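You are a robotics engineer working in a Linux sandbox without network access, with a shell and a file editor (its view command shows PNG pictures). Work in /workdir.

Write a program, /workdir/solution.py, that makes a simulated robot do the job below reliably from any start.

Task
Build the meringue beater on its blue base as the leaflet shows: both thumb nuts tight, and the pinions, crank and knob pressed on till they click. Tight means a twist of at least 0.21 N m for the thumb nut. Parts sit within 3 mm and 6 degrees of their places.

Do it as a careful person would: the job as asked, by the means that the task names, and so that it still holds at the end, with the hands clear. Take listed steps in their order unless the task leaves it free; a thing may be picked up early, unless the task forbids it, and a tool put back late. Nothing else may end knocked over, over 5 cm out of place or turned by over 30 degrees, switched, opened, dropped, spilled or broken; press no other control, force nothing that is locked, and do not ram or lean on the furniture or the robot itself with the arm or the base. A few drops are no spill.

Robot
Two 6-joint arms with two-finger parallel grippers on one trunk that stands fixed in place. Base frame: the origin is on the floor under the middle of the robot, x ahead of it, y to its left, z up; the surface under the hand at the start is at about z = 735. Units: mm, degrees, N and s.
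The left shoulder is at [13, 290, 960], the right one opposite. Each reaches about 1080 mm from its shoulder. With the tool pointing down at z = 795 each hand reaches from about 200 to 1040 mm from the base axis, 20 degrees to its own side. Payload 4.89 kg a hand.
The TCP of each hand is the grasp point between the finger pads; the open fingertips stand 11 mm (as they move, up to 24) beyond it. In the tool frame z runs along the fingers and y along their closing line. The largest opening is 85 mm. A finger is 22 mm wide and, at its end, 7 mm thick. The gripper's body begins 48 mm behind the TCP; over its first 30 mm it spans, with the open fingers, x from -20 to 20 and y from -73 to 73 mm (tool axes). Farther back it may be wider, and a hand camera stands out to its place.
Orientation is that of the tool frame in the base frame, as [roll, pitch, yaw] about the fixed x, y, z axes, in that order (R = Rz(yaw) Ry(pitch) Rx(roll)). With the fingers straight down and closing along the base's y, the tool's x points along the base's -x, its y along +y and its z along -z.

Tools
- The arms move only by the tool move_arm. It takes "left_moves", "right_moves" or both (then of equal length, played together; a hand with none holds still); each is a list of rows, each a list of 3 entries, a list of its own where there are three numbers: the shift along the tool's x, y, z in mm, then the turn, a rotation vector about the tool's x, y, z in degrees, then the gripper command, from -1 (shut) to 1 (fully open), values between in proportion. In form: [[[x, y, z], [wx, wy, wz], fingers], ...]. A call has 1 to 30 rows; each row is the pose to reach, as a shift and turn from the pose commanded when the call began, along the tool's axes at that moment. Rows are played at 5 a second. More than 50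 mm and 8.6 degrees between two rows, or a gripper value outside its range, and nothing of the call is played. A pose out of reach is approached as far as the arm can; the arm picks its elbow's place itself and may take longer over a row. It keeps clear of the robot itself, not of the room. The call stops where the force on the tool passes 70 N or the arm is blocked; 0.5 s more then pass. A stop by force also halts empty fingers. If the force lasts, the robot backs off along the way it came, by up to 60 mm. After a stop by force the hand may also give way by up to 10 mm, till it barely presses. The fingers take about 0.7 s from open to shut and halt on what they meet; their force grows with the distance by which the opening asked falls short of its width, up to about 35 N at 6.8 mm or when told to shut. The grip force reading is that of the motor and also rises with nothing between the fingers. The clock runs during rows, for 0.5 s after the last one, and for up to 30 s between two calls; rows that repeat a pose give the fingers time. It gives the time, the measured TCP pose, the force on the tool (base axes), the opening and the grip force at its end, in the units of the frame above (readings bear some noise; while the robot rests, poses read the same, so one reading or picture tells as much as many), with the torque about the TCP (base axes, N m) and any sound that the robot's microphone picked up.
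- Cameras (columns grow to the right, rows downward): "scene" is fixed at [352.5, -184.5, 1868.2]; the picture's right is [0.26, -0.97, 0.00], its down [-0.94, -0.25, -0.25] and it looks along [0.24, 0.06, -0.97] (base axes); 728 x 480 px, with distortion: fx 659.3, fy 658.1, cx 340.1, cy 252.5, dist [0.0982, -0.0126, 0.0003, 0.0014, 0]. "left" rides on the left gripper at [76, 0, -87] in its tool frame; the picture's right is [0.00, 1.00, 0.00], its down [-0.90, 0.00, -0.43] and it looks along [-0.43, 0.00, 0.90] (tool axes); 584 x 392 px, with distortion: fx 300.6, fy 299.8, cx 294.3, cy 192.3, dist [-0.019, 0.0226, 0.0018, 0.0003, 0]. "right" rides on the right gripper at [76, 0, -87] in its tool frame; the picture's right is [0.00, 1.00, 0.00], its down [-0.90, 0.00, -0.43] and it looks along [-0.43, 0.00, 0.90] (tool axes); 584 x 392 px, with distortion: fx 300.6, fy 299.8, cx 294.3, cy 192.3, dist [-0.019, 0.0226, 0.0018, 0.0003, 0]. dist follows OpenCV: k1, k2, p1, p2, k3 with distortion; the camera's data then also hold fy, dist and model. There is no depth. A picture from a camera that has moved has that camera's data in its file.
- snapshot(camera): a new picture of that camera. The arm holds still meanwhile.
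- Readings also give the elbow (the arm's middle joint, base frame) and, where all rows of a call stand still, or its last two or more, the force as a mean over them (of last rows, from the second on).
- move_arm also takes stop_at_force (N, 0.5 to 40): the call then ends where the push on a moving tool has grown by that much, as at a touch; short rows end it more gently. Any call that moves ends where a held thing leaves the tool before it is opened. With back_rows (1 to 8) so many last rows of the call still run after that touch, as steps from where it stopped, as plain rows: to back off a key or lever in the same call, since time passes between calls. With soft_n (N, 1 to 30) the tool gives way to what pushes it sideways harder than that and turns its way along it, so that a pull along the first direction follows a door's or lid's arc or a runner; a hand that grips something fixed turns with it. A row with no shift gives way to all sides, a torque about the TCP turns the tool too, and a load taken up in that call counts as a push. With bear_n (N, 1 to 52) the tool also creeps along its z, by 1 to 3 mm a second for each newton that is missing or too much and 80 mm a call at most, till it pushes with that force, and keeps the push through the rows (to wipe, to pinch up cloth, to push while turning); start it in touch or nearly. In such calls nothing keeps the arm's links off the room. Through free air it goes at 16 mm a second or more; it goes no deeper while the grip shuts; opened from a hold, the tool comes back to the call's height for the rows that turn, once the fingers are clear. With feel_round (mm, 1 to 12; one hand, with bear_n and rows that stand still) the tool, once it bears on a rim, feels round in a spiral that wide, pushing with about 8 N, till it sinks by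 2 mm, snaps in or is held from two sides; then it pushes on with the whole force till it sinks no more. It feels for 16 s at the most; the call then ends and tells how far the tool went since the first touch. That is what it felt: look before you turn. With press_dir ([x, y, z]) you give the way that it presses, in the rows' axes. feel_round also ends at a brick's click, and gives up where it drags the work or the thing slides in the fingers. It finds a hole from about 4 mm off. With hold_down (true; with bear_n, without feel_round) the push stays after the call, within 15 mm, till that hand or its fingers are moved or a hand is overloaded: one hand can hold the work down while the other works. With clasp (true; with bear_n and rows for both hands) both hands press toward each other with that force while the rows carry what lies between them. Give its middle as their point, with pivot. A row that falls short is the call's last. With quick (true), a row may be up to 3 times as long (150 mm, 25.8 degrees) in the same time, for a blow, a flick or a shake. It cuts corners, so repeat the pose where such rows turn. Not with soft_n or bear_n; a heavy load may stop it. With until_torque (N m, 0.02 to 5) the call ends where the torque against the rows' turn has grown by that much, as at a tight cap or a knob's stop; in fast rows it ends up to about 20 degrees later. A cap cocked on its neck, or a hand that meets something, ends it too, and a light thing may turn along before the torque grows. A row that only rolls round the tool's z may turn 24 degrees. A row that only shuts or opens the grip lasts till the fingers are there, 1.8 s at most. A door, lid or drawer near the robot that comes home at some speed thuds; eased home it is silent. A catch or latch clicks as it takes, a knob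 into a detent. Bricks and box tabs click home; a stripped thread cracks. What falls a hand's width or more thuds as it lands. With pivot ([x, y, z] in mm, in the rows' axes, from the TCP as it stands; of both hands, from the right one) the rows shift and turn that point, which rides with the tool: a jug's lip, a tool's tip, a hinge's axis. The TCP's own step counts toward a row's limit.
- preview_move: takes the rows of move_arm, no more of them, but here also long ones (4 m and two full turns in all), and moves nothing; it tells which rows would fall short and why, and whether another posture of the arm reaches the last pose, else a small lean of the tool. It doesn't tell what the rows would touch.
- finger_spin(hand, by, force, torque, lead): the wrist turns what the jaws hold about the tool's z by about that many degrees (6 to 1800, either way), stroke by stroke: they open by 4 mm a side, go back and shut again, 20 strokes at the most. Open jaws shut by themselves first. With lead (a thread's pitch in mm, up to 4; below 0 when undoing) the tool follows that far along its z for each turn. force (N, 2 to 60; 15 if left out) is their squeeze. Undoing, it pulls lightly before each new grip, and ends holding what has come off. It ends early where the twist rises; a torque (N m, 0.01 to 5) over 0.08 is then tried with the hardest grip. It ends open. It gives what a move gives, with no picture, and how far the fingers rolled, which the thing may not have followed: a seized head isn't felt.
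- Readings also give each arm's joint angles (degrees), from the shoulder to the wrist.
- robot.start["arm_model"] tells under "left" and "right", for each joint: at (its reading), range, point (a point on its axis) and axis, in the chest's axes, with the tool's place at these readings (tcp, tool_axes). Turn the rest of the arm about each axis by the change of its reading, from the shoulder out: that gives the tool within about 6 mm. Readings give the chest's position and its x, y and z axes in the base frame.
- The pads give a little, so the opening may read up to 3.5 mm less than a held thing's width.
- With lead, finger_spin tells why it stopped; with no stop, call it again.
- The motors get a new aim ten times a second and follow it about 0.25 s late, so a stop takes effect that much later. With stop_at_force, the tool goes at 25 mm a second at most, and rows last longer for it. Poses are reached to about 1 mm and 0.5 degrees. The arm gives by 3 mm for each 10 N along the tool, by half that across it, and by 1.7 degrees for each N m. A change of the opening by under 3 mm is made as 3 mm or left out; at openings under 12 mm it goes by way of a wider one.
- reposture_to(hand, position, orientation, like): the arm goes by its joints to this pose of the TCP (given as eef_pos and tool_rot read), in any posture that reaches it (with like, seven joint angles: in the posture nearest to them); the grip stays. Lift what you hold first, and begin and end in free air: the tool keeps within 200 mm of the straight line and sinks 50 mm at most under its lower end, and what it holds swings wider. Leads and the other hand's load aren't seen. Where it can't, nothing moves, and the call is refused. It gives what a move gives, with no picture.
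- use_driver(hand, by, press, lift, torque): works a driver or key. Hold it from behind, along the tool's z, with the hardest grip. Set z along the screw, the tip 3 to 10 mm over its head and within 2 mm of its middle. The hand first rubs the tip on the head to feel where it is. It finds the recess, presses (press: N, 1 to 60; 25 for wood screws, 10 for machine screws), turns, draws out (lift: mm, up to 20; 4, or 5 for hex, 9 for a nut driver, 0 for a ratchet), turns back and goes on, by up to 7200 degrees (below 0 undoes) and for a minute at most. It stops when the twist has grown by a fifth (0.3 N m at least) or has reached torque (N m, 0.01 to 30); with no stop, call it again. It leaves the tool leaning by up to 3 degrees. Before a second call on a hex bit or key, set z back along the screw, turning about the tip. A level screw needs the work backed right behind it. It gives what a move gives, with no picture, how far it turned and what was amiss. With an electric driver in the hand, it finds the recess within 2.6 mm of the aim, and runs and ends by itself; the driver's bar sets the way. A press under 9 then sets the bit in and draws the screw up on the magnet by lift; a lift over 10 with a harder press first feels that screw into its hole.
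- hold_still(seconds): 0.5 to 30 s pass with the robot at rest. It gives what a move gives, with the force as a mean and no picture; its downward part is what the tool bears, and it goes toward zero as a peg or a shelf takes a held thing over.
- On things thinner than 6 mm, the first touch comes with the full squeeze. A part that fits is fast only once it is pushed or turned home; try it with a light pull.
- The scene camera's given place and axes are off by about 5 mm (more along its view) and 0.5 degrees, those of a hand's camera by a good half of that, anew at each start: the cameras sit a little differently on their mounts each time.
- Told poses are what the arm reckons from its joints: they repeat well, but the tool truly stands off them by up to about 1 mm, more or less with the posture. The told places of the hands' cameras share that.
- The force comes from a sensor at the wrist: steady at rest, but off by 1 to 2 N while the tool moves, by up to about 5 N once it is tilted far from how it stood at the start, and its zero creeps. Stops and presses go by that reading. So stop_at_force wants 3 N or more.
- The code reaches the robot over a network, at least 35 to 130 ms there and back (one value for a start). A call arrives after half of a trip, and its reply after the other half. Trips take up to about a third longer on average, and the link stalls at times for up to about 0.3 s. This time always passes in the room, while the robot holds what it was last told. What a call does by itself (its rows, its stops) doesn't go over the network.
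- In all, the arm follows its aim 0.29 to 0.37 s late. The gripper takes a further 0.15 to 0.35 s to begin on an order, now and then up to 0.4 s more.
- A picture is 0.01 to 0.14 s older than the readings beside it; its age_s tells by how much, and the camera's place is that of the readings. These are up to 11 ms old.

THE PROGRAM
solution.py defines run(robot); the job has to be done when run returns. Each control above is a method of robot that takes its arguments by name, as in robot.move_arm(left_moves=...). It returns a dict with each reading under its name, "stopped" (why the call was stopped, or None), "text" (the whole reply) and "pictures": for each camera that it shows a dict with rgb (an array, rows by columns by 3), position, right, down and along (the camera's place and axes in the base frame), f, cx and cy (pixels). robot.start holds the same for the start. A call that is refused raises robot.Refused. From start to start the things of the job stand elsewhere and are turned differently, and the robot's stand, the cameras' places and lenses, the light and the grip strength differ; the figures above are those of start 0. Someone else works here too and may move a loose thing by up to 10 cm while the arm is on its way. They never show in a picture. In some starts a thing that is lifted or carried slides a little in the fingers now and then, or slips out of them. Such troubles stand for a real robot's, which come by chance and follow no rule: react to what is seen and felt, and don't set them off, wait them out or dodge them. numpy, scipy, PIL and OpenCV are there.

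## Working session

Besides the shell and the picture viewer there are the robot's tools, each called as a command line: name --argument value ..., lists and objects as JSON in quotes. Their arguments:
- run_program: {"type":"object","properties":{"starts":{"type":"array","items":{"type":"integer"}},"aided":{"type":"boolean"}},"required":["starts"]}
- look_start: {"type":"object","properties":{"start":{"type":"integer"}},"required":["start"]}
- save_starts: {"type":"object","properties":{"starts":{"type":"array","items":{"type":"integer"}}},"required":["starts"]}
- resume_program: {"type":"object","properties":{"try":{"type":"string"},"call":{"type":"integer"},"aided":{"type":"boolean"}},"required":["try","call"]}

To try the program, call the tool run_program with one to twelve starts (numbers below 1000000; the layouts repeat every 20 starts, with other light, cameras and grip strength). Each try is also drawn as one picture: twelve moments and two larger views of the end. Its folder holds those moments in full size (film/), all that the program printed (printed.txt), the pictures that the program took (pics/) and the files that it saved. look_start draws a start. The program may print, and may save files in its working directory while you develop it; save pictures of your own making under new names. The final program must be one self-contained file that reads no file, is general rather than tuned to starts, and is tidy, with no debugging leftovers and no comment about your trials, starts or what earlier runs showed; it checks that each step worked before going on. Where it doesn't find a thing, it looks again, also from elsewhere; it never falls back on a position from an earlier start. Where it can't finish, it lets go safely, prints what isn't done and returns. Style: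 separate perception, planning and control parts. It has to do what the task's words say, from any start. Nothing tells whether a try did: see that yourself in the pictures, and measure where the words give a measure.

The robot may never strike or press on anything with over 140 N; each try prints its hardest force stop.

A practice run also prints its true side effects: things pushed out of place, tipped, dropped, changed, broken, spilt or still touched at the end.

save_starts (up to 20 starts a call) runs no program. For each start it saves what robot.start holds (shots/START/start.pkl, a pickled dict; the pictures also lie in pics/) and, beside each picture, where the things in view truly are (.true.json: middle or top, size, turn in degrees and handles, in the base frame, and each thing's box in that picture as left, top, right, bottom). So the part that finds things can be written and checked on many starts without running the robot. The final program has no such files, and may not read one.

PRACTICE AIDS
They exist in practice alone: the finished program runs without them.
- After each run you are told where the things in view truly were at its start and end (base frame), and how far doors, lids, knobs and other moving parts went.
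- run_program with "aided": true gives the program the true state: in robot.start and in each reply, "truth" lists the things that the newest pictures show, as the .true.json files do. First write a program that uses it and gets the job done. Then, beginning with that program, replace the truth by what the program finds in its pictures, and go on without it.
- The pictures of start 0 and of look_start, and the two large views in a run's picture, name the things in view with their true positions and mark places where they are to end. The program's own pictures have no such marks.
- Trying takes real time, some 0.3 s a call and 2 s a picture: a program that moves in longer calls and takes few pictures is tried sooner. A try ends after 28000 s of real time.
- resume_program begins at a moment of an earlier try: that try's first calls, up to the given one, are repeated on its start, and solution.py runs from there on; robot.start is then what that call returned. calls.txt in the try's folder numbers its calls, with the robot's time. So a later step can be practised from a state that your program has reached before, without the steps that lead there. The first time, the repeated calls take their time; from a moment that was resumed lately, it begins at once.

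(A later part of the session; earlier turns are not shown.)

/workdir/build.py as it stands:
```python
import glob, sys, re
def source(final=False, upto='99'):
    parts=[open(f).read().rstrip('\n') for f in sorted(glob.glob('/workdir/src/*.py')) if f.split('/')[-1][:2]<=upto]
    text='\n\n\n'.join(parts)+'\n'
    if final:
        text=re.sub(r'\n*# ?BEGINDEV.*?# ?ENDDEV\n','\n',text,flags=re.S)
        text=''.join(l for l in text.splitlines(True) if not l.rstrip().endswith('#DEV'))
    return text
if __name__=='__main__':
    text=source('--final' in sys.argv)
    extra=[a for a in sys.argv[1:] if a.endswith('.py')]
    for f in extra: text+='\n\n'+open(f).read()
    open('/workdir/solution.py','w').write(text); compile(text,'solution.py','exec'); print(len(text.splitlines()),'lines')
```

```bash
cd /workdir && cat src/20_parts.py; cat hooks.py; cat lg.sh
```

```text
# ----------------------------------------------------------------------------
# The things of the job. A part's frame has its origin under its axis, with z
# up, x along the line of the posts and y toward the back as it sits in the
# finished beater.
# ----------------------------------------------------------------------------

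BENCH_Z = 735.0
POST_X = 82.0
WHISK_X, WHISK_Y = 21.0, -12.0
GEAR_Y = 19.7
CRANK_THROW = 48.0
SEAL_RADIUS = 50.5
RACK_HOLE_X = 34.0
PAD_WIDTH, PAD_LENGTH, PAD_THICKNESS = 22.0, 37.5, 7.5
FULL_OPENING = 85.2


def fingertip(opening):
    """How far the fingertips stand beyond the TCP."""
    return float(np.interp(opening, [0, 10, 21, 32, 43, 54, 64, 75, 85.3],
                           [24.1, 24.4, 24.2, 23.4, 22.1, 20.2, 17.8, 14.6, 10.9]))


@dataclass(eq=False)
class Grip:
    """A way to hold a part."""
    held: np.ndarray        # the part's pose in the tool frame
    point: tuple            # of the part, between the pads
    width: float
    opening: float          # of the jaws on the way in and out
    lean: float             # of the tool, from the part's axis
    risk: float

    def spun(self, held):
        """The same grip on a round part that is turned about its axis."""
        return replace(self, held=held, point=apply(inverse(held) @ self.held, self.point))


def grips(point, width, depths, closing=90.0, room=16.0, flips=(0,), risk=0.0, axis=np.eye(4)):
    """Grips on a point of a part. depths: for each lean, how far the point lies inside the fingertips.
    axis: turns the direction from which the leans count."""
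    result = []
    for flip, (lean, depth) in product(flips, depths.items()):
        for signed in sorted({lean, -lean}):
            tool = shift(*point) @ axis @ turn(z=closing - 90 + flip) @ turn(y=180 + signed)
            tool = tool @ shift(z=depth - fingertip(width))
            result.append(Grip(inverse(tool), point, width, min(width + room, FULL_OPENING), lean, risk))
    return result


@dataclass(eq=False)
class Rest:
    """A way in which a part stays on the bench."""
    pose: np.ndarray        # above a point of the bench
    level: float            # the height at which its colour shows
    period: float = 360.0   # it looks the same after this turn; 0 where it is round
    risk: float = None      # of setting it down this way; None where that is never done
    depth: float = 1.0      # how far above `level` it adds to the coloured patch
    tips: tuple = (0,)      # it falls into this rest when let go at these angles about its x axis


@dataclass(eq=False)
class Kind:
    name: str
    shape: Shape
    colour: str
    rests: list
    sure: float             # the score from which a sighting of it is believed
    count: int = 1
    round: bool = False
    grips: list = field(default_factory=list)


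def lying(shape, roll):
    """The pose in which a shape rests on the bench once it is turned by `roll`."""
    x, y, _ = apply(roll, shape.middle)
    return shift(-x, -y, -apply(roll, shape.skin)[:, 2].min()) @ roll


def teeth(count, root, tip):
    middle = (root + tip) / 2
    tooth = np.array([(root, -1.58), (middle, -1.58), (tip, -0.8), (tip, 0.8), (middle, 1.58), (root, 1.58)])
    return np.vstack([tooth @ turn(z=360 * k / count)[:2, :2].T for k in range(count)])


def base_kind():
    shape = Shape(3.0).extruded(hull(*[(i * 80, j * 40, 26) for i in (1, -1) for j in (1, -1)]), 3, 14.8)
    shape.turned([(52.4, 14.8), (55, 14.8), (55, 20.6), (52.4, 20.6)], rims=(1, 2, 3), sides=False)
    for x in (POST_X, -POST_X):
        shape.turned([(0, 14.8), (10, 14.8), (9, 20.7), (6.9, 20.7), (6.9, 132), (3.9, 132), (3.9, 186.8),
                      (2.8, 188), (0, 188)], rims=(1, 2, 4, 6), x=x)
    by_post = [grip for x, closing in product((POST_X, -POST_X), (0, 45, 90, 135))
               for grip in grips((x, 0, 42), 13.8, {44: 6}, closing, flips=(0, 180))]
    return Kind('base', shape, 'blue', [Rest(pose(), 14, 180)], 1.15, grips=by_post)


def jar_kind():
    shape = Shape(3.0).turned([(0, 0), (49.5, 0), (50, 112), (47.5, 112), (47, 4), (0, 4)], sides=False)
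    for z, radius in ((30.6, 49.5), (55.6, 49.5), (81.7, 49.5), (110.5, 49.5)):
        shape.line(circle(0, 0, radius), z)
    return Kind('jar', shape, 'glass', [Rest(pose(), 110.5, 0, 0)], 0.52, round=True,
                grips=grips((0, 48.1, 100), 4, {0: 14, 15: 14, 30: 14}, room=22, flips=(0, 180)))


def seal_kind():
    shape = Shape(2.5).turned([(45.5, 7), (SEAL_RADIUS, 7), (SEAL_RADIUS, 0), (53, 0), (53, 12), (45.5, 12)],
                              rims=(0, 3, 4, 5))
    return Kind('seal', shape, 'red', [Rest(pose(), 11, 0, 0)], 1.05, round=True,
                grips=grips((0, 48.6, 9), 8.8, {0: 6.5, 15: 4.5}, room=13, flips=(0, 180)))


def deck_kind():
    outline = hull((POST_X, 0, 13), (-POST_X, 0, 13), (0, 0, 56.5))
    shape = Shape(2.5).extruded(outline, 0, 8, [(x, WHISK_Y, 17.5) for x in (WHISK_X, -WHISK_X)])
    for x in (POST_X, -POST_X):
        shape.turned([(5.7, 8), (10.5, 8), (10.5, 34), (5.7, 34)], rims=(1, 2, 3), x=x)
    shape.turned([(5.2, 8), (8.3, 8), (8.3, 18), (5.2, 18)], rims=(1, 2, 3), y=GEAR_Y)
    return Kind('deck', shape, 'blue', [Rest(pose(), 7, risk=0)], 1.15,
                grips=grips((0, WHISK_Y, 4), 14.5, {0: 2.5}, closing=0, room=9, flips=(0, 180))
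                + grips((0, GEAR_Y, 14), 16.6, {0: 4.5, 20: 1}, flips=(0, 180), risk=6))


def whisk_kind():
    shape = Shape(1.5).turned([(0, 0), (6, 1), (13, 14), (15, 27), (13.7, 39), (3, 68), (0, 68)], sides=False)
    shape.turned([(0, 68), (2.5, 68), (2.5, 107.5), (15.3, 107.5), (16.6, 109), (16.6, 115.5), (20.1, 115.5),
                  (20.1, 118.3), (7, 118.3), (7, 123.3), (4, 123.3), (4, 138.6), (2.8, 140), (0, 140)],
                 rims=(3, 6, 7, 8, 9, 11))
    rests = [Rest(pose(), 117, 0, 15), Rest(lying(shape, turn(y=86.7)), 20, risk=1),
             Rest(lying(shape, turn(y=93)), 24)]
    return Kind('whisk', shape, 'grey', rests, 0.95, 2, True,
                grips((0, 0, 132), 8, {0: 7, 15: 6, 30: 3.8, 42: 1.9})
                + grips((0, 0, 88), 5, {87: 12, 107: 11}, risk=1))


def pinion_kind():
    shape = Shape(0.8).extruded(teeth(11, 7.7, 12.35), 0, 10, [(0, 0, 4.7)])
    shape.turned([(4.7, 10), (8, 10), (8, 16), (4.7, 16)], rims=(2, 3))
    return Kind('pinion', shape, 'yellow', [Rest(pose(), 9, 360 / 11, 0)], 0.6, 2, True,
                grips((0, 0, 9), 21, {0: 7, 15: 4.5, 30: 2}))


def gear_kind():
    holes = [(x, y, 4.5) for x, y in circle(0, 0, 15.47, 6)]
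    shape = Shape(1.2).extruded(teeth(30, 25.25, 28.9), 15.4, 24.2, holes)
    shape.turned([(0, 0), (4, 0), (4, 15.4), (0, 15.4)])
    shape.turned([(0, 24.2), (5.5, 24.2), (5.5, 41.6), (3.53, 42.6), (3.53, 55), (2.5, 56), (0, 56)], rims=(1, 2, 4))
    rests = [Rest(pose(), 23, 60, 8), Rest(lying(shape, turn(y=31.8)), 8, risk=2, depth=26),
             Rest(lying(shape, turn(y=129)), 6, depth=42)]
    return Kind('gear', shape, 'red', rests, 0.6, round=True,
                grips=grips((0, 0, 35), 11, {0: 8.5, 15: 6, 30: 3.8}) + grips((0, 0, 41), 11, {85: 10}, risk=2))


def bridge_kind():
    outline = hull((POST_X, 0, 12.1), (-POST_X, 0, 12.1), (0, GEAR_Y, 15.8))
    shape = Shape(2.0).extruded(outline, 0, 6, [(POST_X, 0, 5.75), (-POST_X, 0, 5.75), (0, GEAR_Y, 6.4)])
    return Kind('bridge', shape, 'grey', [Rest(shift(z=16), 21), Rest(pose(), 5, risk=0)], 1.25,
                grips=grips((0, 11.7, 3), 47.6, {0: 5, 15: 3}, flips=(0, 180))
                + grips((0, 11.7, 3), 47.6, {0: 1.8}, flips=(0, 180), risk=2))


def nut_kind():
    shape = Shape(1.0).turned([(3.9, 0), (7, 0), (7, 6), (13.8, 6), (13.8, 15.2), (13, 16), (3.9, 16)], rims=(3, 4, 6))
    return Kind('nut', shape, 'grey', [Rest(pose(), 15, 0, 0)], 1.15, 2, True,
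                grips((0, 0, 11), 27.6, {0: 8, 15: 6, 30: 4}))


def crank_kind():
    shape = Shape(1.0).turned([(4.4, 0), (10, 0), (10, 19), (8.6, 20), (0, 20)], rims=(0, 1, 2))
    shape.extruded(rectangle(8.7, -5.1, CRANK_THROW - 6.2, 5.1), 0, 7.8)
    shape.turned([(0, 0), (8, 0), (8, 9), (2.4, 9), (2.4, 26), (0, 26)], rims=(1, 2, 4), x=CRANK_THROW)
    sides = [Rest(lying(shape, turn(x=90 * s) @ turn(z=-2.4 * s)), 10, risk=1) for s in (1, -1)]
    upright = grips((0, 0, 11), 20, {0: 8.5, 15: 6}, flips=(0, 180))
    slanted = grips((0, 0, 21.3), 20, {70: 4.8}, closing=0, room=12, flips=(0, 180), risk=1)
    endwise = [grip for side in (90, -90)
               for grip in grips((0, 0, 10), 20, {0: 7.5, 22: 4}, flips=(0, 180), risk=1, axis=turn(x=side))]
    return Kind('crank', shape, 'grey', sides + [Rest(pose(), 7, risk=0, tips=(0, 22, -22))], 1.2,
                grips=upright + slanted + endwise)


def knob_kind():
    shape = Shape(1.0).turned([(3, 0), (8.3, 0), (8, 5.8), (11.65, 18), (12.5, 25), (10.5, 32.1), (5, 35.3), (0, 36)],
                              rims=(0, 1, 5))
    return Kind('knob', shape, 'rough', [Rest(lying(shape, turn(y=81.5)), 13, risk=1), Rest(pose(), 25, 0, 3)],
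                0.9, round=True, grips=grips((0, 0, 24), 25, {0: 12, 20: 9, 40: 4.6, 55: 6.5, 68: 8.3, 82: 10, 105: 7}))


def rack_kind():
    shape = Shape(4.0).extruded(rectangle(-67.5, -38, 67.5, 38), 0, 7)
    shape.extruded(rectangle(-67.5, -26, 67.5, 26), 122, 130, [(x, 0, 17.7) for x in (RACK_HOLE_X, -RACK_HOLE_X)])
    for x in (-67.5, 60.5):
        shape.extruded(rectangle(x, -26, x + 7, 26), 7, 122, edges=False, corners=True)
    return Kind('rack', shape, 'grey', [Rest(pose(), 6, 180)], 0.95)


def block_kind():
    shape = Shape(2.0).extruded(rectangle(-23, -23, 23, 23), 0, 18, [(0, 0, 4.5)])
    return Kind('block', shape, 'wood', [Rest(pose(), 17, 90)], 1.15)


def bridge_rest_kind():
    shape = Shape(3.0).extruded(rectangle(-104, -15, 104, 27), 0, 5)
    for x in (-61, 49):
        shape.extruded(rectangle(x, -15, x + 12, 27), 5, 16)
    return Kind('bridge rest', shape, 'wood', [], np.inf)


def leaflet_kind():
    shape = Shape(8.0).extruded(rectangle(-210.5, 0, 210.5, 300), -3, 0)
    return Kind('leaflet', shape, 'foreign', [Rest(shift(z=4.5) @ turn(x=60), 4, depth=250)], 1.2)


BASE, JAR, SEAL, DECK, WHISK = base_kind(), jar_kind(), seal_kind(), deck_kind(), whisk_kind()
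PINION, GEAR, BRIDGE, NUT = pinion_kind(), gear_kind(), bridge_kind(), nut_kind()
CRANK, KNOB, RACK, BLOCK = crank_kind(), knob_kind(), rack_kind(), block_kind()
BRIDGE_REST, LEAFLET = bridge_rest_kind(), leaflet_kind()


@dataclass(eq=False)
class Body:
    """A thing and where it is believed to be."""
    kind: Kind
    pose: np.ndarray
    built_in: bool = False

    @property
    def middle(self):
        return apply(self.pose, self.kind.shape.middle)

    @property
    def loose(self):
        """Whether it is a part that still waits to be built in."""
        return bool(self.kind.grips) and not self.built_in

    def distance(self, points, reach=np.inf):
        return self.kind.shape.distance(apply(inverse(self.pose), points), reach)


def pressing(height):
    """The shut fingertips, upright on a part's top."""
    return grips((0, 0, height), 0, {0: 0}, room=0)[0]


@dataclass(eq=False)
class Step:
    """One part of the leaflet."""
    name: str
    kind: Kind
    seat: tuple             # of the part's origin, in the frame of the base
    rise: float             # this far above its seat it is still free of the beater
    slack: float = 2.5      # this far above its seat it may come to rest when lowered
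    host: str = None        # the earlier part that it is centred on, where not the base
    hook: bool = False      # it goes round a rim, which it has to catch on one side first
    press: Grip = None      # how it is pressed home
    screw: Grip = None      # how it is screwed tight


STEPS = [
    Step('jar', JAR, (0, 0, 15), 12),
    Step('seal', SEAL, (0, 0, 120), 14, 2.2, 'jar', hook=True),
    Step('deck', DECK, (0, 0, 132), 63, 2.2),
    Step('left whisk', WHISK, (-WHISK_X, WHISK_Y, 24.5), 123, 3, 'deck'),
    Step('right whisk', WHISK, (WHISK_X, WHISK_Y, 24.5), 123, 3, 'deck'),
    Step('left pinion', PINION, (-WHISK_X, WHISK_Y, 148), 23, 5, 'left whisk', press=pressing(16)),
    Step('right pinion', PINION, (WHISK_X, WHISK_Y, 148), 23, 5, 'right whisk', press=pressing(16)),
    Step('drive gear', GEAR, (0, GEAR_Y, 134), 23, 3, 'deck'),
    Step('bridge', BRIDGE, (0, 0, 166), 31, 3),
    Step('left thumb nut', NUT, (-POST_X, 0, 172), 23, 11, screw=NUT.grips[0]),
    Step('right thumb nut', NUT, (POST_X, 0, 172), 23, 11, screw=NUT.grips[0]),
    Step('crank', CRANK, (0, GEAR_Y, 176), 21, 7, 'drive gear', press=pressing(20)),
    Step('knob', KNOB, (CRANK_THROW, GEAR_Y, 185), 24, 8, 'crank', press=pressing(36)),
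]


def finger_blocks(opening):
    """The corners, in the tool frame, of convex blocks that make up the fingers."""
    y, tip = opening / 2, fingertip(opening)
    pad = rectangle(y, tip - PAD_LENGTH, y + PAD_THICKNESS, tip)
    bone = rectangle(y + 6, tip - 40, y + 14, tip - 6)
    links = [(y - 1, tip - 42), (y + 14, tip - 37), (y + 34, tip - 45), (y / 2 + 54, -66), (y / 2 - 1, -66)]
    return [np.array([(x, side * u, v) for u, v in outline for x in (-half, half)])
            for outline, half in ((pad, PAD_WIDTH / 2), (bone, 8), (links, 19)) for side in (1, -1)]
# ---- dev instrumentation (appended by build.py; never in the final file)
import pickle, time as _time, os, traceback
np.set_printoptions(precision=1,suppress=True,linewidth=200)
_log=open('log.txt','w'); _S={'t':0,'n':0,'job':None}
def log(*a): print(f"{_S['t']:6.1f}",*a,file=_log,flush=True)
def _wrap(owner,name,after=None,before=None):
    f=getattr(owner,name) if owner else globals()[name]
    def g(*a,**k):
        c=before(*a,**k) if before else None
        r=f(*a,**k)
        if after: after(r,c,*a,**k)
        return r
    setattr(owner,name,g) if owner else globals().__setitem__(name,g)
def _pz(T): return f"{T[:3,3]-(0,0,735)} h{heading(T):.1f} t{tilt(T):.1f}"
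def _read(r,c,h,reply):
    _S['t']=reply['time']; h.reply=reply
    if reply.get('heard'): log('   HEARD',reply['heard'])
    s=reply.get('stopped')
    if s and 'changed by as much' not in s: log('   STOP',s[:160],reply.get('stops so far',''))
    if s and h.load and h.load.kind is BASE: log('   tow stop',h.tool[:3,3],h.force,h.width)
    if 'fingers rolled' in reply: log('   spun',reply['fingers rolled'],reply.get('strokes'),h.tool[:3,3],rotation_vector(h.tool@turn(y=180)))
_wrap(Hand,'read',_read)
def _st(h): return f"{h.name[0]} {h.tool[:3,3]} w{h.width} F{h.force}"+(f" load {_pz(h.load.pose)}" if h.load else '')
_wrap(Hand,'feel',lambda r,c,h,*a,**k: h.stopped and log(f'   touch short {r:.1f}',_st(h)))
_wrap(Hand,'bear',lambda r,c,h,f,*a,**k: log(f'   bear {f} {k}',_st(h),h.reply['text'].split('\n')[-1][:150] if 'feel_round' in k else ''))
_wrap(Hand,'play',lambda r,c,h,poses,**k: not k and len(poses)>6 and h.off(poses[-1])>3 and log('   OFF',(poses[-1]-h.tool)[:3,3],h.tool[:3,3],len(poses),h.reply['text'][:160].replace('\n','|')))
_wrap(Hand,'take',lambda r,c,h,b,g: log(f'  took {b.kind.name} lean {g.lean}',_st(h)))
_wrap(Hand,'let_go',before=lambda h: log('  let go',_st(h)))
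_wrap(Hand,'calibrate',lambda r,c,h,p: log('mount',h.name,h.mount[:3,3],round(h.mount_quality,2)))
def _shoot(h):
    r=h.robot.snapshot(camera=h.name); d=r['pictures'][h.name]; p=Picture(d,h.tool,h.mount,h.width); p.n=_S['n']; _S['n']+=1
    sc=_S['job'].scene; _S['truth']=r.get('truth')
    pickle.dump({'png':cv2.imencode('.png',d['rgb'])[1],'data':{k:v for k,v in d.items() if k!='rgb'},'tool':h.tool,'mount':h.mount,'width':h.width,'hand':h.name,'t':_S['t'],'truth':r.get('truth'),
      'bodies':[(b.kind.name,b.pose,b.built_in) for b in sc.bodies],'built':{k:sc.bodies.index(b) for k,b in sc.built.items()},'bench':(sc.bench.low,sc.bench.high),'load':sc.bodies.index(h.load) if h.load else None,'held':h.held},open(f'p{p.n:03d}.pkl','wb'))
    _S['last']=p.n; return p
Hand.shoot=_shoot
def _P(): return f"p{_S['last']}"
_wrap(None,'detect',lambda r,c,o,k,others: log(f'   {_P()} detect',k.name,' '.join(f'{s:.2f}/{support(k,T,nearest_pictures(o.pictures,Body(k,T),others),others):.2f}@{Body(k,T).middle[0]:.0f},{Body(k,T).middle[1]:.0f}' for s,T in r[:3])))
_wrap(None,'refit_loose',lambda r,c,sc,b,*a: log(f'   {_P()} refit',None if r is None else f'{apply(r,b.middle)-b.middle} {rotation_vector(r)}',_pz(b.pose)))
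_wrap(None,'seen_in_hand',lambda r,c,p,k,held,pt: norm((r-held)[:3,3])>.01 and log(f'   {_P()} in hand',apply(r,pt)-apply(held,pt),rotation_vector(r@inverse(held)),f'sup {support(k,p.tool@r,[p]):.2f}'))
_wrap(None,'track_beater',lambda r,c,sc,p,host=None: log(f'   {_P()} track',r,_pz(sc.base.pose),('host '+_pz(inverse(sc.base.pose@shift(z=-735))@host.pose)) if host else ''))
_wrap(None,'find_beater',lambda r,c,sc,p: log(f'   {_P()} FIND BEATER',r,_pz(sc.base.pose)))
def _seated(r,c,sc,st,p):
    b=sc.built[st.name]; log(f'  {_P()} seated',st.name,bool(r),(b.pose-sc.seat(st))[:3,3],f'tilt {tilt(b.pose):.1f} yaw {wrap(heading(b.pose)-heading(sc.base.pose)):.1f} sup {support(b.kind,b.pose,p,sc.others(b)):.2f} col {colour_share(sc,b,p):.2f}',_tr(b))
_wrap(None,'shows_built',_seated)
def _tr(b):
    t=[t for t in _S.get('truth') or [] if b.kind.name in t['name']]
    if not t: return ''
    t=min(t,key=lambda t:norm(b.middle-t['centre'])); return f"| true z {t['centre'][2]:.0f} tilt {t['tilt']}"
_wrap(Job,'hook_on',lambda r,c,j,h,s: log('   hooked',_st(h)))
_wrap(Job,'set_in_anew',before=lambda j,s: log('ANEW',s.name))
_wrap(None,'front_evidence',lambda r,c,*a: log('front',round(r,2)))
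_wrap(None,'plan_tow',lambda r,c,sc,arms,goal: log('TOW',round(out_of_reach(arms,sc.base.pose),1),r and ((r.spot.pose-sc.base.pose)[:3,3],r.grip.point)))
_wrap(Job,'__init__',lambda r,c,j,robot: _S.update(job=j))
_wrap(Job,'carry',before=lambda j,m,*a: log(f"CARRY {m.body.kind.name} {'LR'[m.arm.side<0]} lean {m.grip.lean} cost {m.cost:.0f} from {m.body.middle[:2]} to",'seat' if m.spot.seat else _pz(m.spot.pose)))
_wrap(Job,'press',before=lambda j,s: log('PRESS',s.name))
_wrap(Job,'screw',before=lambda j,s: log('SCREW',s.name))
_wrap(Job,'recover',before=lambda j: log('recover'))
_wrap(Trouble,'__init__',before=lambda e,m: log('TROUBLE',m))
_run=run
def run(robot):
    t=_time.process_time()
    try: _run(robot)
    except Exception: log(traceback.format_exc()); print(traceback.format_exc()[-700:])
    print(f"sim {_S['t']:.0f}s cpu {_time.process_time()-t:.0f}s pics {_S['n']}"); log('END')
#!/bin/sh
# lg.sh RUN : short view of the logs of a run
for d in runs/$1*; do echo "== $d"; grep -E "TROUBLE|ANEW|OFF|thud|crack|FIND|Error|Traceback|TOW|feel_round|in hand|seated (seal|deck)|hooked|END|front|stroke" $d/log.txt | grep -v STOP | cut -c1-${2:-130}; done
```

```bash
cd /workdir && cat src/35_survey.py src/45_moves.py
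```

```text
# ----------------------------------------------------------------------------
# Perception, part 2: finding the bench and the things on it
# ----------------------------------------------------------------------------

CELL = 2.0
WHOLE_AREA = np.array([(200.0, -760.0), (1300.0, 760.0)])


def ramp(values, low, high):
    return np.clip((values - low) / (high - low), 0, 1)


def colour_layers(picture, wood):
    """How much each pixel has of each colour, judged against the log colour of the bench's wood."""
    red, green, blue = np.moveaxis(np.log(picture.image + 6) - wood, 2, 0)
    cool, fresh = blue - red - 0.16 * ramp(green, 0.25, 0.6), green - red     # sunlit wood looks paler
    blueness = ramp(cool, 0.55, 0.8)
    return {'blue': blueness, 'red': ramp(-fresh, 0.17, 0.3), 'yellow': ramp(fresh - 0.45 * cool, 0.07, 0.15),
            'grey': ramp(cool, 0.2, 0.38) * (1 - blueness), 'foreign': ramp(cool, 0.15, 0.3),
            'glass': picture.ridges / (picture.ridges + 10), 'wood': green, 'rough': green}


def wood_colour(picture):
    """The log colour of the bench in a picture: the median of its warmer pixels."""
    pixels = np.log(picture.image[::3, ::3][picture.unmasked[::3, ::3] > 0] + 6)
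    cool, fresh = pixels[:, 2] - pixels[:, 0], pixels[:, 1] - pixels[:, 0]
    warm = (cool < -0.33) & (fresh > -0.45) & (np.abs(fresh - 0.42 * cool) < 0.1)
    return np.median(pixels[warm], axis=0) if warm.sum() > 300 else np.median(pixels, axis=0) + (0.2, 0, -0.3)


def cover(picture, points):
    """The pixels within the convex outline of points, with a narrow margin."""
    local = (points - picture.eye) @ picture.camera[:3, :3]
    local, data = local[local[:, 2] > 20], picture.data
    mask = np.zeros((picture.height, picture.width), np.uint8)
    if len(local) > 2:
        pixels = local[:, :2] / local[:, 2:] * (data['f'], data['fy']) + (data['cx'], data['cy'])
        outline = cv2.convexHull(np.round(pixels).astype(np.int32))
        cv2.polylines(cv2.fillConvexPoly(mask, outline, 1), [outline], True, 1, 3)
    return mask > 0


class Overview:
    """Pictures laid together on level planes over an area of the bench. Rows run along y."""

    def __init__(self, pictures, low, high):
        self.pictures, self.corner = pictures, np.array(low, float)
        self.blocks = np.ceil((high - self.corner) / (4 * CELL)).astype(int)
        self.layers = [colour_layers(picture, wood_colour(picture)) for picture in pictures]
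        self.heights = [np.where(picture.unmasked > 0, -100, 1000).astype(np.float32) for picture in pictures]

    def point(self, row, column):
        return self.corner + CELL * (np.array([column, row]) + 0.5)

    def confine(self, bench):
        """Leaves out the pixels that show what lies beyond the bench."""
        x, y = np.meshgrid(*np.linspace(bench.low + 15, bench.high - 15, 60).T)
        for picture, heights in zip(self.pictures, self.heights):
            heights[~cover(picture, np.c_[x.ravel(), y.ravel(), np.full(x.size, BENCH_Z)])] = 1000

    def hide(self, body):
        """Notes how high a known body stands at the pixels that show it."""
        for (picture, heights), lump in product(zip(self.pictures, self.heights), body.kind.shape.lumps):
            if body.kind is not JAR:
                points = apply(body.pose, lump)
                pixels = cover(picture, points)
                heights[pixels] = np.maximum(heights[pixels], points[:, 2].max() - BENCH_Z)

    def plane(self, colour, level):
        """The mean of a colour over the pictures at a height, and where any picture shows that plane."""
        x, y = np.meshgrid(*(self.corner[i] + 4 * CELL * (np.arange(self.blocks[i]) + 0.5) for i in (0, 1)))
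        points = np.dstack([x, y, np.full_like(x, BENCH_Z + level)])
        tallest = 200 if level > 60 else 0      # high planes pass in front of most known bodies
        total, weights = 0.0, 1e-6
        for picture, layers, heights in zip(self.pictures, self.layers, self.heights):
            sight = picture.eye - points
            worth = (400 / norm(sight)) ** 2 * unit(sight)[..., 2].clip(0, 1) ** 2
            worth *= sight @ picture.camera[:3, 2] < 0
            pixels, worth = (cv2.resize(grid.astype(np.float32), None, fx=4, fy=4)
                             for grid in (picture.project(points), worth))
            free = picture.contains(pixels) & (picture.sample(heights, pixels, cv2.INTER_NEAREST) < tallest)
            values = picture.sample(layers[colour], pixels)
            if colour == 'wood':
                values = off_grain(values)
            elif colour == 'rough':
                values, free = against_grain(values), cv2.erode(free.astype(np.uint8), np.ones((5, 3), np.uint8))
            total, weights = total + worth * free * values, weights + worth * free
        return (total / weights).astype(np.float32), weights > 0.02


def off_grain(brightness):
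    """How far the brightness departs from that of the wood's grain, which runs down the columns."""
    coarse = cv2.resize(brightness, None, fx=1, fy=0.25, interpolation=cv2.INTER_AREA)
    grain = cv2.resize(median_filter(coarse, size=(15, 1)), brightness.shape[::-1])
    return np.clip((brightness - grain) / 0.2, -1, 1)


def against_grain(brightness):
    """How much the brightness changes along the wood's grain."""
    return ramp(np.abs(cv2.Sobel(brightness, cv2.CV_32F, 0, 1)) / (8 * CELL), 0.004, 0.02)


@dataclass
class Bench:
    """The corners of the bench's top. Walls may stand at its sides and its back."""
    low: np.ndarray
    high: np.ndarray

    def to_edge(self, points):
        return np.minimum(points[..., :2] - self.low, self.high - points[..., :2]).min(-1)

    def to_walls(self, points):
        return np.minimum(points[..., 1] - self.low[1], (self.high - points[..., :2]).min(-1)) + 8


def find_bench(overview):
    foreign, seen = overview.plane('foreign', 0)
    wood = seen & (foreign < 0.5)
    limits = []
    for axis in (0, 1):
        kept = wood.sum(axis) >= 0.2 * seen.sum(axis)
        runs, _ = label(kept)
        inside = np.flatnonzero(runs == np.bincount(runs, wood.sum(axis) * kept).argmax())
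        limits.append(inside[[0, -1]])
    return Bench(*(overview.point(row, column) for column, row in zip(*limits)))


@lru_cache(maxsize=None)
def stencil(kind, rest):
    """Weights that add up the colour on a resting thing and take off the colour round it."""
    halo = 9.0 if kind.colour == 'rough' else 0.0
    reach = norm(apply(rest.pose, kind.shape.skin)[:, :2]).max() + halo + 12
    span = np.arange(-int(reach / CELL), int(reach / CELL) + 1) * CELL
    x, y = np.meshgrid(span, span)
    body = Body(kind, rest.pose)
    gap = np.min([body.distance(np.c_[x.ravel(), y.ravel(), np.full(x.size, rest.level + dz)], 1.0)
                  for dz in np.linspace(-2, rest.depth, 3 + int(rest.depth / 4))], 0)
    apart = cv2.distanceTransform((gap >= 0.4).reshape(x.shape).astype(np.uint8), cv2.DIST_L2, 5) * CELL
    inside, around = apart <= halo / 2, (apart > halo + 2.5) & (apart < halo + 9)
    return (inside / inside.sum() - around / around.sum()).astype(np.float32)


def candidates(overview, kind, rest, count):
    """Poses at which the colours suggest a thing that rests in the given way, with their scores."""
    plane, _ = overview.plane(kind.colour, rest.level)
    weights = stencil(kind, rest)
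    middle = (len(weights) - 1) / 2
    step = np.clip(np.degrees(3.5 / middle), 4, 20)
    turns = np.arange(0, rest.period, step) if rest.period > 60 else [0]
    best, angle = np.full((2, *plane.shape), -1, np.float32), np.zeros((2, *plane.shape))
    for degrees in turns:
        turned = cv2.warpAffine(weights, cv2.getRotationMatrix2D((middle, middle), -degrees, 1), weights.shape)
        score, half = cv2.filter2D(plane, -1, turned, borderType=cv2.BORDER_REPLICATE), int(degrees >= 180)
        angle[half][score > best[half]] = degrees
        best[half] = np.maximum(best[half], score)
    found, apart = [], max(9, int(middle / 2.5))
    for _ in range(count):
        half, row, column = np.unravel_index(best.argmax(), best.shape)
        T = shift(*overview.point(row, column), BENCH_Z) @ turn(z=angle[half, row, column]) @ rest.pose
        found.append((float(best.max()), T))
        best[half, max(row - apart, 0):row + apart + 1, max(column - apart, 0):column + apart + 1] = -1
    return found


def nearest_pictures(pictures, body, others, count=3):
    """The pictures that show most of a body."""
    skin = apply(body.pose, body.kind.shape.skin[::len(body.kind.shape.skin) // 40 + 1])
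    worth = np.array([picture.visible(skin, others).mean() / norm(picture.eye - body.middle) for picture in pictures])
    return [pictures[i] for i in np.argsort(-worth)[:count] if worth[i] > 0.25 * worth.max()]


def resting_freedom(kind, T):
    """How far a thing that rests on the bench may be off a pose. A lying whisk may be propped up."""
    return np.array([4, 4, 1, 3, 3, 6] if kind is WHISK and tilt(T) > 20 else [4, 4, 0.15, 0.1, 0.1, 6])


def settle(kind, T, pictures, others, radius=6.0, turns=(0,)):
    """The pose near T at which a thing on the bench best fits the pictures, and its support."""
    fits = []
    for guess in search(kind, T, pictures, others, radius, turns, keep=2):
        fitted = fit([Body(kind, guess)], pictures, resting_freedom(kind, T), others) @ guess
        fits.append((support(kind, fitted, pictures, others), fitted))
    return max(fits, key=lambda result: result[0])


def overlaps(body, others):
    """Whether a body would lie in another one, or under the leaning leaflet."""
    for other in others:
        if other.kind is LEAFLET and other.distance(body.middle + np.outer(np.arange(0, 270, 10), UP)).min() < 14:
            return True
        for a, b in ((body, other), (other, body)):
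            if (b.distance(apply(a.pose, a.kind.shape.skin), 0) < 0.5).mean() > 0.12:
                return True
    return False


def detect(overview, kind, others):
    """Scores and poses of things of this kind that the pictures may show, the best first."""
    rough = [(score, T, rest) for rest in kind.rests for score, T in candidates(overview, kind, rest, 6)]
    rough = sorted((item for item in rough if not overlaps(Body(kind, item[1]), others)), key=lambda item: -item[0])
    found = []
    for score, T, rest in rough[:8]:
        pictures = nearest_pictures(overview.pictures, Body(kind, T), others)
        if not pictures or score < 0.5 * rough[0][0] and sum(total > kind.sure for total, _ in found) >= kind.count:
            continue
        span = np.degrees(4 / (len(stencil(kind, rest)) * CELL / 2))
        turns = np.linspace(-2 * span, 2 * span, 5) if rest.period > 60 else np.arange(0, rest.period or 1, 4)
        if kind.colour == 'rough':
            turns = np.arange(0, rest.period or 1, 20)
        backing, T = settle(kind, T, pictures, others, 10 if kind.colour == 'rough' else 6, turns)
        found.append((score + backing, T))
    return sorted(found, key=lambda item: -item[0])


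def front_evidence(base, pictures, others):
    """Above zero where the white FRONT label shows on the base's -y side, below zero on the other."""
    x, y = (grid.ravel() for grid in np.meshgrid(np.arange(-36, 36.1, 1.5), np.arange(58, 62.6, 1.5)))
    evidence = 0.0
    for side in (-1, 1):
        points, contrasts = apply(base.pose, np.c_[x, side * y, np.full(len(x), 15.0)]), []
        for picture in pictures:
            seen = picture.visible(points, [base] + others)
            red = np.log(picture.sample(picture.image, picture.project(points)[None])[0, :, 0] + 6)
            text, plain = red[seen & (np.abs(x) < 14)], red[seen & (np.abs(x) > 21)]
            if min(len(text), len(plain)) > 30:
                contrasts.append(text.mean() - np.median(plain))
        evidence -= side * (np.median(contrasts) - 0.12 if contrasts else 0)
    return evidence
# ----------------------------------------------------------------------------
# Planning, part 2: which hand takes a part how, and where it is set down between
# ----------------------------------------------------------------------------

REGRIP_COST = 7.0


@dataclass(eq=False)
class Spot:
    """A pose for a part, and the height from which it is lowered there."""
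    pose: np.ndarray
    rise: float = 20.0
    seat: bool = False
    risk: float = 0.0
    settled: np.ndarray = None      # the pose that it falls into, where that is another one


@dataclass(eq=False)
class Move:
    """One carry of a part."""
    cost: float
    body: Body
    arm: Arm
    grip: Grip
    pick: np.ndarray
    spot: Spot


def cheapest(moves):
    return min((move for move in moves if move and np.isfinite(move.cost)), key=lambda move: move.cost, default=None)


def stance(scene, arm, body, spot, grip, ignore=()):
    """The cost and the tool pose of the best way to hold a part at a spot, or (inf, None)."""
    spins = np.arange(0, 360, 15) if body.kind.round or grip.width == 0 else (0,)
    tools = np.array([spot.pose @ turn(z=spin) for spin in spins]) @ inverse(grip.held)
    lifted = [shift(z=spot.rise * t) @ tools for t in (0.5, 1)]
    usable = arm.reaches(arm.coordinates(tools)) & arm.reaches(arm.coordinates(lifted[1])) & (tools[:, 2, 2] < -0.4)
    tools, lifted = tools[usable], [poses[usable] for poses in lifted]
    if not len(tools):
        return np.inf, None
    ignore = [body, *ignore]
    ways = [(tools @ shift(z=-back), grip.opening) for back in (STRAIGHT / 2, STRAIGHT)]
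    ways += [(arm.nearest(tools @ shift(z=-back)), grip.opening) for back in (2 * STRAIGHT, BACK_OFF)]
    ways += [(tools @ shift(z=fingertip(grip.width) - fingertip(grip.opening)), grip.opening), (tools, grip.width)]
    ways += [(poses, grip.width) for poses in lifted]
    found = np.array([gaps(scene, arm, poses, opening, ignore) for poses, opening in ways])
    things, bench = found[:, 0].min(0), found[:, 1].min(0)
    costs = (arm.effort(arm.coordinates(lifted[1])) + np.degrees(np.arccos(-tools[:, 2, 2].clip(-1, 1))) / 25
             + 8 * np.maximum(1 - things / 14, 0) ** 2 + np.maximum(1 - things / FAR, 0) + distrust(scene, tools))
    costs[(things < 0.5) | (bench < 0.7)] = np.inf
    if spot.seat:
        costs += grip.lean / 12
    return costs.min(), tools[costs.argmin()]


def lifts_freely(scene, body, ignore=()):
    """Whether no loose part lies on a body, or stands where it would be brushed on the way up."""
    heights = np.r_[6, 12, np.arange(20, 150, 8)]
    points = spread(np.array([shift(z=height) for height in heights]), load_balls(body.kind, body.pose))
    others = [b for b in scene.bodies if b is not body and b not in ignore and b.loose]
    return (gaps_to(others, points, np.zeros(points.shape[1])) > np.where(heights < 20, 0, 4)).all()


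def free_places(scene, body, count=3):
    """Roomy points of the bench, within easy reach of both hands and apart from each other."""
    grid = np.array([(x, y, BENCH_Z) for x in np.arange(360, 900, 20.0) for y in np.arange(-420, 421, 20.0)])
    columns = grid[:, None] + np.outer([4, 12, 20, 50, 120], UP)
    room = scene.bench.to_edge(grid) - 30
    for other in scene.bodies:
        if other is not body:
            room = np.minimum(room, other.distance(columns.reshape(-1, 3)).reshape(len(grid), -1).min(1))
    low, high = body.kind.shape.bounds
    room = room - (high - low)[:2].max() / 2
    merit = np.where(room > 25, np.minimum(room, 90) - 0.12 * norm(grid[:, :2] - (560, 0)), -np.inf)
    places = []
    while len(places) < count and np.isfinite(merit.max()):
        places.append(grid[merit.argmax()])
        merit[norm(grid - places[-1]) < 150] = -np.inf
    return places


def bench_spots(scene, body):
    """Where and how a part could be set down to be taken anew."""
    spots, shape = [], body.kind.shape
    for place, rest in product(free_places(scene, body), body.kind.rests):
        turns = (0,) if body.kind.round and tilt(rest.pose) < 10 else (0, 90, 180, 270)
        for angle, tip in product(turns, rest.tips) if rest.risk is not None else ():
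            settled = shift(*place) @ turn(z=angle) @ rest.pose
            raised = shift(z=-apply(turn(x=tip), shape.skin)[:, 2].min()) @ turn(x=tip)
            spots.append(Spot(settled @ raised, risk=rest.risk, settled=settled if tip else None))
    return spots


def next_move(scene, arms, body, seat, aside=False, ignore=()):
    """The first carry of the cheapest series that brings a part to its seat, or None.
    With `aside`, that first carry ends on the bench."""
    if not lifts_freely(scene, body, ignore):
        return None
    holds = [(arm, grip) for arm in arms for grip in body.kind.grips]

    def table(spot):
        return np.array([stance(scene, arm, body, spot, grip, ignore)[0] + grip.risk / 2 for arm, grip in holds])

    here = Spot(body.pose)
    picks = table(here)
    if not np.isfinite(picks).any():
        return None
    spots, tables, onward = [seat], [table(seat)], np.zeros(1)
    if aside or (picks + tables[0]).min() > REGRIP_COST + 4:
        spots += bench_spots(scene, body)
        tables += [table(spot) for spot in spots[1:]]
        leaving = [t if spot.settled is None else table(Spot(spot.settled)) for t, spot in zip(tables, spots)]
        carries = (np.array(leaving)[:, None] + np.array(tables)).min(2)
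        carries += np.array([REGRIP_COST + spot.risk for spot in spots])[:, None]
        onward = np.r_[0, np.full(len(spots) - 1, 1000.0 if aside else np.inf)]
        for _ in range(2):
            onward = np.minimum(onward, (carries + onward).min(1))
        if aside:
            onward[0] = np.inf
    costs = picks + np.array(tables) + onward[:, None]
    if not np.isfinite(costs).any():
        return None
    spot, hold = np.unravel_index(costs.argmin(), costs.shape)
    arm, grip = holds[hold]
    return Move(costs.min(), body, arm, grip, stance(scene, arm, body, here, grip, ignore)[1], spots[spot])


def blocker(scene, arms, body, seat):
    """The loose part that has to be moved before this one can be brought to its seat, or None."""
    near = [other for other in scene.bodies if other is not body and other.loose]
    near.sort(key=lambda other: other.distance(apply(body.pose, body.kind.shape.skin)).min())
    for count in range(1, 4):
        if next_move(scene, arms, body, seat, ignore=near[:count]):
            return near[count - 1]
    return None


def move_aside(scene, arms, body):
    """A carry that takes a part to a free place on the bench, or None."""
    step = next(step for step in STEPS if step.kind is body.kind)
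    return next_move(scene, arms, body, Spot(scene.base.pose @ shift(*step.seat), step.rise, seat=True), aside=True)


def plan_step(scene, arms, step):
    """The next carry toward a step of the leaflet, or None."""
    seat = Spot(scene.seat(step), step.rise, seat=True)
    parts = [body for body in scene.all(step.kind) if body.loose]
    blockers = filter(None, (blocker(scene, arms, body, seat) for body in parts))
    return (cheapest(next_move(scene, arms, body, seat) for body in parts)
            or cheapest(move_aside(scene, arms, body) for body in blockers))


def hemmed_in(scene, arms):
    """The parts that would be hard to take once the beater has grown beside them."""
    result = []
    for body in scene.bodies:
        turns = [index for index, step in enumerate(STEPS) if step.kind is body.kind]
        if turns and norm((body.middle - scene.base.middle)[:2]) < 220:
            later = copy(scene)
            later.bodies = [other for other in scene.bodies if not other.loose]
            later.bodies += [Body(step.kind, scene.base.pose @ shift(*step.seat)) for step in STEPS[:turns[-1]]]
            if all(stance(later, arm, body, Spot(body.pose), grip)[0] > 8 for arm in arms for grip in body.kind.grips):
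                result.append(body)
    return result


def out_of_reach(arms, base):
    """How far the base's pose puts the farthest press or turn beyond the reach of an upright hand."""
    tools = np.array([base @ shift(*step.seat) @ shift(z=step.rise + 2) @ inverse(grip.held)
                      for step in STEPS for grip in (step.press, step.screw) if grip])
    return np.min([norm(arm.coordinates(tools)[:, 1:3]) - arm.STRETCH for arm in arms], axis=0).max()


def tow_goal(scene, arms):
    """The nearest pose of the base in which all of the beater is within reach."""
    for distance, angle in product(range(4, 150, 2), (0, 15, -15, 30, -30, 45, -45)):
        goal = shift(*apply(turn(z=angle), (-distance, 0, 0))) @ scene.base.pose
        if out_of_reach(arms, goal) < -3:
            break
    return goal


def plan_tow(scene, arms, goal):
    """A pull on the post that is farthest from its place at the goal, or on the leading one; or None."""
    base, moves = scene.base, []
    for arm, grip in product(arms, BASE.grips):
        post, tool = apply(base.pose, grip.point), base.pose @ inverse(grip.held)
        way = (apply(goal, grip.point) - post) * (1, 1, 0)
        spot = Spot(shift(*way) @ base.pose, rise=0)
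        if abs(tool[:3, 1] @ unit(way)) > 0.8 and gaps(scene, arm, tool[None], grip.opening)[0] > 2:
            cost = stance(scene, arm, base, Spot(base.pose), grip)[0] + stance(scene, arm, base, spot, grip)[0]
            moves.append(Move(cost - norm(way) - 0.1 * (post - base.middle) @ unit(way), base, arm, grip, tool, spot))
    return cheapest(moves)


def plan_hold(scene, arms, step, choice):
    """The best of the given grips on a part that is on the beater, with its arm and tool pose; or None."""
    body, moves = scene.built[step.name], []
    spot = Spot(shift(*body.pose[:3, 3]) @ turn(z=heading(body.pose)), seat=True)
    for arm, grip in product(arms, choice):
        cost, tool = stance(scene, arm, body, spot, grip, [scene.built.get(step.host)])
        moves.append(Move(cost + grip.risk, body, arm, grip, tool, spot))
    return cheapest(moves)
```

```bash
cd /workdir && cat dv.py w.py; ls runs | tail -12; grep -n "knob" runs/016_start8/log.txt | cut -c1-200 | head -30
```

```text
"""dev: load the sources + drawing helpers"""
import os; os.environ.setdefault('OMP_NUM_THREADS','1'); os.environ.setdefault('OPENBLAS_NUM_THREADS','1')
import pickle, glob, time, json, build
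_src=build.source(); open('/workdir/tmp/src_all.py','w').write(_src)
exec(compile(_src,'/workdir/tmp/src_all.py','exec'))
np.set_printoptions(precision=2,suppress=True,linewidth=170)
def tool_of(s,h): return pose(s[h+'_eef_pos'],Rotation.from_euler('xyz',s[h+'_tool_rot'],degrees=True).as_matrix())
def load_views(files):
    R=[pickle.load(open(f,'rb')) for f in files]; out=[]; M={}
    for h in ('left','right'):
        sh=[r['pictures'][h] for r in R if h in r['pictures'] and r['state'][h+'_width']>84]
        if sh: M[h]=find_mount(sh)[0]
    for f,r in zip(files,R):
        h,p=list(r['pictures'].items())[0]; T=tool_of(r['state'],h)
        v=Picture(p,T,M[h],r['state'][h+'_width']); v.name=f.split('/')[-1][:-4]; v.truth=r.get('truth'); v.hand=h; out.append(v)
    return out
def show(v,bodies,half=None,size=400,c=None,gain=1.2,others=(),label=''):
    if half is None:
        s=-size/v.height; M=np.array([[s,0,-s*v.width],[0,s,size]]); dims=(int(-s*v.width),size)
    else:
        c=bodies[0].middle if c is None else np.array(c,float); u=v.project(c); d=(c-v.eye)@v.camera[:3,2]
        s=-size/(2*half*v.data['f']/d); M=np.array([[s,0,size/2-s*u[0]],[0,s,size/2-s*u[1]]]); dims=(size,size)
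    im=np.clip(cv2.warpAffine(v.data['rgb'][:,:,::-1],M,dims,flags=cv2.INTER_CUBIC)*gain,0,255).astype(np.uint8)
    for b in bodies:
        P,_=outline_in(v,b.kind,b.pose,[o for o in list(bodies)+list(others) if o is not b],2000)
        for q in v.project(apply(b.pose,P))*s+M[:,2]: cv2.circle(im,tuple(np.round(q*8).astype(int)),6,(0,255,0),-1,cv2.LINE_AA,3)
    cv2.putText(im,getattr(v,'name','')+' '+label,(3,14),0,0.45,(0,255,255),1)
    return im
def grid(ims,n,out='/workdir/tmp/a.png'):
    ims=list(ims)
    while len(ims)%n: ims.append(np.zeros_like(ims[0]))
    cv2.imwrite(out,np.vstack([np.hstack(ims[i:i+n]) for i in range(0,len(ims),n)]))
def pv(f):
    r=pickle.load(open(f if f.endswith('.pkl') else f+'.pkl','rb')); h,p=list(r['pictures'].items())[0]; T=tool_of(r['state'],h)
    v=Picture(p,T,inverse(T)@r['camera'],r['state'][h+'_width']); v.name=f.split('/')[-1]; v.hand=h; v.tool=T; return v
def last(): return sorted(glob.glob('/workdir/runs/*'))[-1]+'/'
def survey_views(s):
    d=glob.glob(f'/workdir/runs/01[12]_start{20+s}')[0]
    return load_views([f'{d}/{h}{k}.pkl' for h in ('left','right') for k in range(3)])
def ortho(V,level,area,cell=1.0):
    x,y=np.meshgrid(np.arange(area[2],area[0],-cell),np.arange(area[3],area[1],-cell),indexing='ij'); P=np.dstack([x,y,np.full_like(x,735+level)]); out=[]
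    for v in V:
        px=v.project(P); out.append(np.clip(v.sample(v.image,px)*v.contains(px)[...,None]*1.1,0,255).astype(np.uint8)[...,::-1])
    return out
KINDS={k.name:k for k in (BASE,JAR,SEAL,DECK,WHISK,PINION,GEAR,BRIDGE,NUT,CRANK,KNOB,RACK,BLOCK,BRIDGE_REST,LEAFLET)}
def saved_bodies(s): return [Body(KINDS[n],T) for n,T in pickle.load(open(f'/workdir/tmp/scene{s}.pkl','rb'))[2]]
def rp(run,n):
    """picture n of a run, with the belief at that time"""
    d=glob.glob(f'/workdir/runs/*{run}')[-1] if not run.startswith('/') else run
    d=sorted(glob.glob(f'/workdir/runs/*{run}'))[-1]
    r=pickle.load(open(f'{d}/p{n:03d}.pkl','rb')); data=dict(r['data'],rgb=cv2.imdecode(r['png'],1))
    v=Picture(data,r['tool'],r['mount'],r['width']); v.name=f'p{n}'; v.truth=r['truth']; v.hand=r['hand']; v.held=r['held']; v.t=r['t']
    sc=Scene(); sc.bench=Bench(*r['bench']); sc.bodies=[Body(KINDS[k],T,b) for k,T,b in r['bodies']]; sc.built={k:sc.bodies[i] for k,i in r['built'].items()}
    v.scene=sc; v.load=None if r['load'] is None else sc.bodies[r['load']]
    return v
"""w.py RUN n[:kind[:half]] ... [-n no overlay] : view logged pictures"""
from dv import *
import sys
a=[x for x in sys.argv[1:] if x[0]!='-']; ims=[]; run=a[0]; size=330 if len(a)>5 else 400
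for x in a[1:]:
    if 'start' in x: run=x; continue
    f=x.split(':'); v=rp(run,int(f[0]))
    if len(f)==1: im=show(v,[] if '-n' in sys.argv else v.scene.bodies,size=size)
    else:
        bs=[b for b in v.scene.bodies if b.kind.name.startswith(f[1])]; b=min(bs,key=lambda b:norm(b.middle-v.tool[:3,3]))
        im=show(v,[] if '-n' in sys.argv else [b],float(f[2]) if len(f)>2 else b.kind.shape.size*.7,size=size,c=b.middle,others=v.scene.bodies)
    ims.append(im)
w=max(i.shape[1] for i in ims); ims=[np.pad(i,((0,0),(0,w-i.shape[1]),(0,0))) for i in ims]
grid(ims,min(len(ims),2 if w>size else 3 if len(ims)>4 else 4))
013_start13
013_start3
013_start7
014_start0
014_start11
014_start13
014_start3
015_start3
016_start1
016_start11
016_start13
016_start8
16:  20.1    p5 detect knob 0.85/0.35@929,-46 0.84/0.34@929,-46 0.53/0.16@927,-57
17:  55.9    p7 detect knob 1.10/0.45@929,-46 1.09/0.45@929,-46 0.86/0.31@922,-47
197:1310.3    p110 detect knob 1.08/0.47@928,-46 1.07/0.47@928,-46 0.91/0.30@923,-44
198:1326.8    p112 detect knob 1.07/0.47@928,-47 1.05/0.47@928,-47 0.88/0.30@922,-45
199:1343.3    p114 detect knob 1.12/0.51@928,-47 1.10/0.51@928,-47 0.84/0.25@927,-41
200:1360.1    p116 detect knob 1.10/0.49@928,-47 1.07/0.49@928,-47 0.88/0.27@923,-44
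201:1376.5    p118 detect knob 1.10/0.49@928,-46 1.07/0.49@928,-46 0.88/0.27@927,-41
202:1393.0    p120 detect knob 1.08/0.49@928,-47 1.07/0.49@928,-47 0.88/0.28@923,-44
203:1393.0 TROUBLE the knob cannot be found or taken
205:1408.4    p122 detect knob 1.12/0.50@928,-47 1.11/0.50@928,-47 0.94/0.34@922,-43
206:1422.7    p124 detect knob 1.13/0.52@928,-47 1.11/0.52@928,-47 0.93/0.36@922,-41
207:1437.1    p126 detect knob 1.14/0.52@928,-47 1.12/0.52@928,-47 0.94/0.37@922,-41
208:1451.4    p128 detect knob 1.13/0.51@928,-47 1.12/0.50@928,-47 0.91/0.31@922,-43
209:1465.9    p130 detect knob 1.13/0.50@928,-47 1.12/0.51@928,-47 1.01/0.39@922,-43
210:1480.2    p132 detect knob 1.14/0.51@928,-47 1.13/0.51@928,-47 0.94/0.33@922,-44
211:1480.2 TROUBLE the knob cannot be found or taken
213:1495.5    p134 detect knob 1.11/0.50@928,-47 1.09/0.50@928,-47 0.84/0.24@925,-43
214:1512.0    p136 detect knob 1.07/0.49@928,-47 1.06/0.49@928,-47 0.83/0.27@922,-44
215:1528.7    p138 detect knob 1.09/0.49@928,-47 1.09/0.49@928,-47 0.88/0.28@923,-44
216:1545.1    p140 detect knob 1.09/0.50@928,-47 1.08/0.50@928,-47 0.82/0.23@926,-40
217:1561.6    p142 detect knob 1.12/0.51@928,-47 1.10/0.51@928,-47 0.83/0.24@928,-41
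218:1578.1    p144 detect knob 1.10/0.51@928,-46 1.08/0.51@928,-46 0.82/0.25@927,-41
219:1578.1 TROUBLE the knob cannot be found or taken
221:1594.0    p146 detect knob 1.16/0.53@928,-47 1.15/0.53@928,-47 0.94/0.35@922,-44
222:1608.2    p148 detect knob 1.14/0.50@928,-47 1.11/0.50@928,-47 0.93/0.35@922,-44
223:1622.6    p150 detect knob 1.12/0.52@928,-47 1.11/0.51@928,-47 0.89/0.32@922,-41
224:1636.7    p152 detect knob 1.13/0.51@928,-46 1.10/0.51@928,-46 0.88/0.30@922,-44
225:1651.2    p154 detect knob 1.15/0.52@928,-47 1.13/0.52@928,-47 0.95/0.35@922,-41
226:1665.3    p156 detect knob 1.14/0.52@928,-47 1.12/0.52@928,-47 0.90/0.32@925,-40
227:1665.3 TROUBLE the knob cannot be found or taken
```

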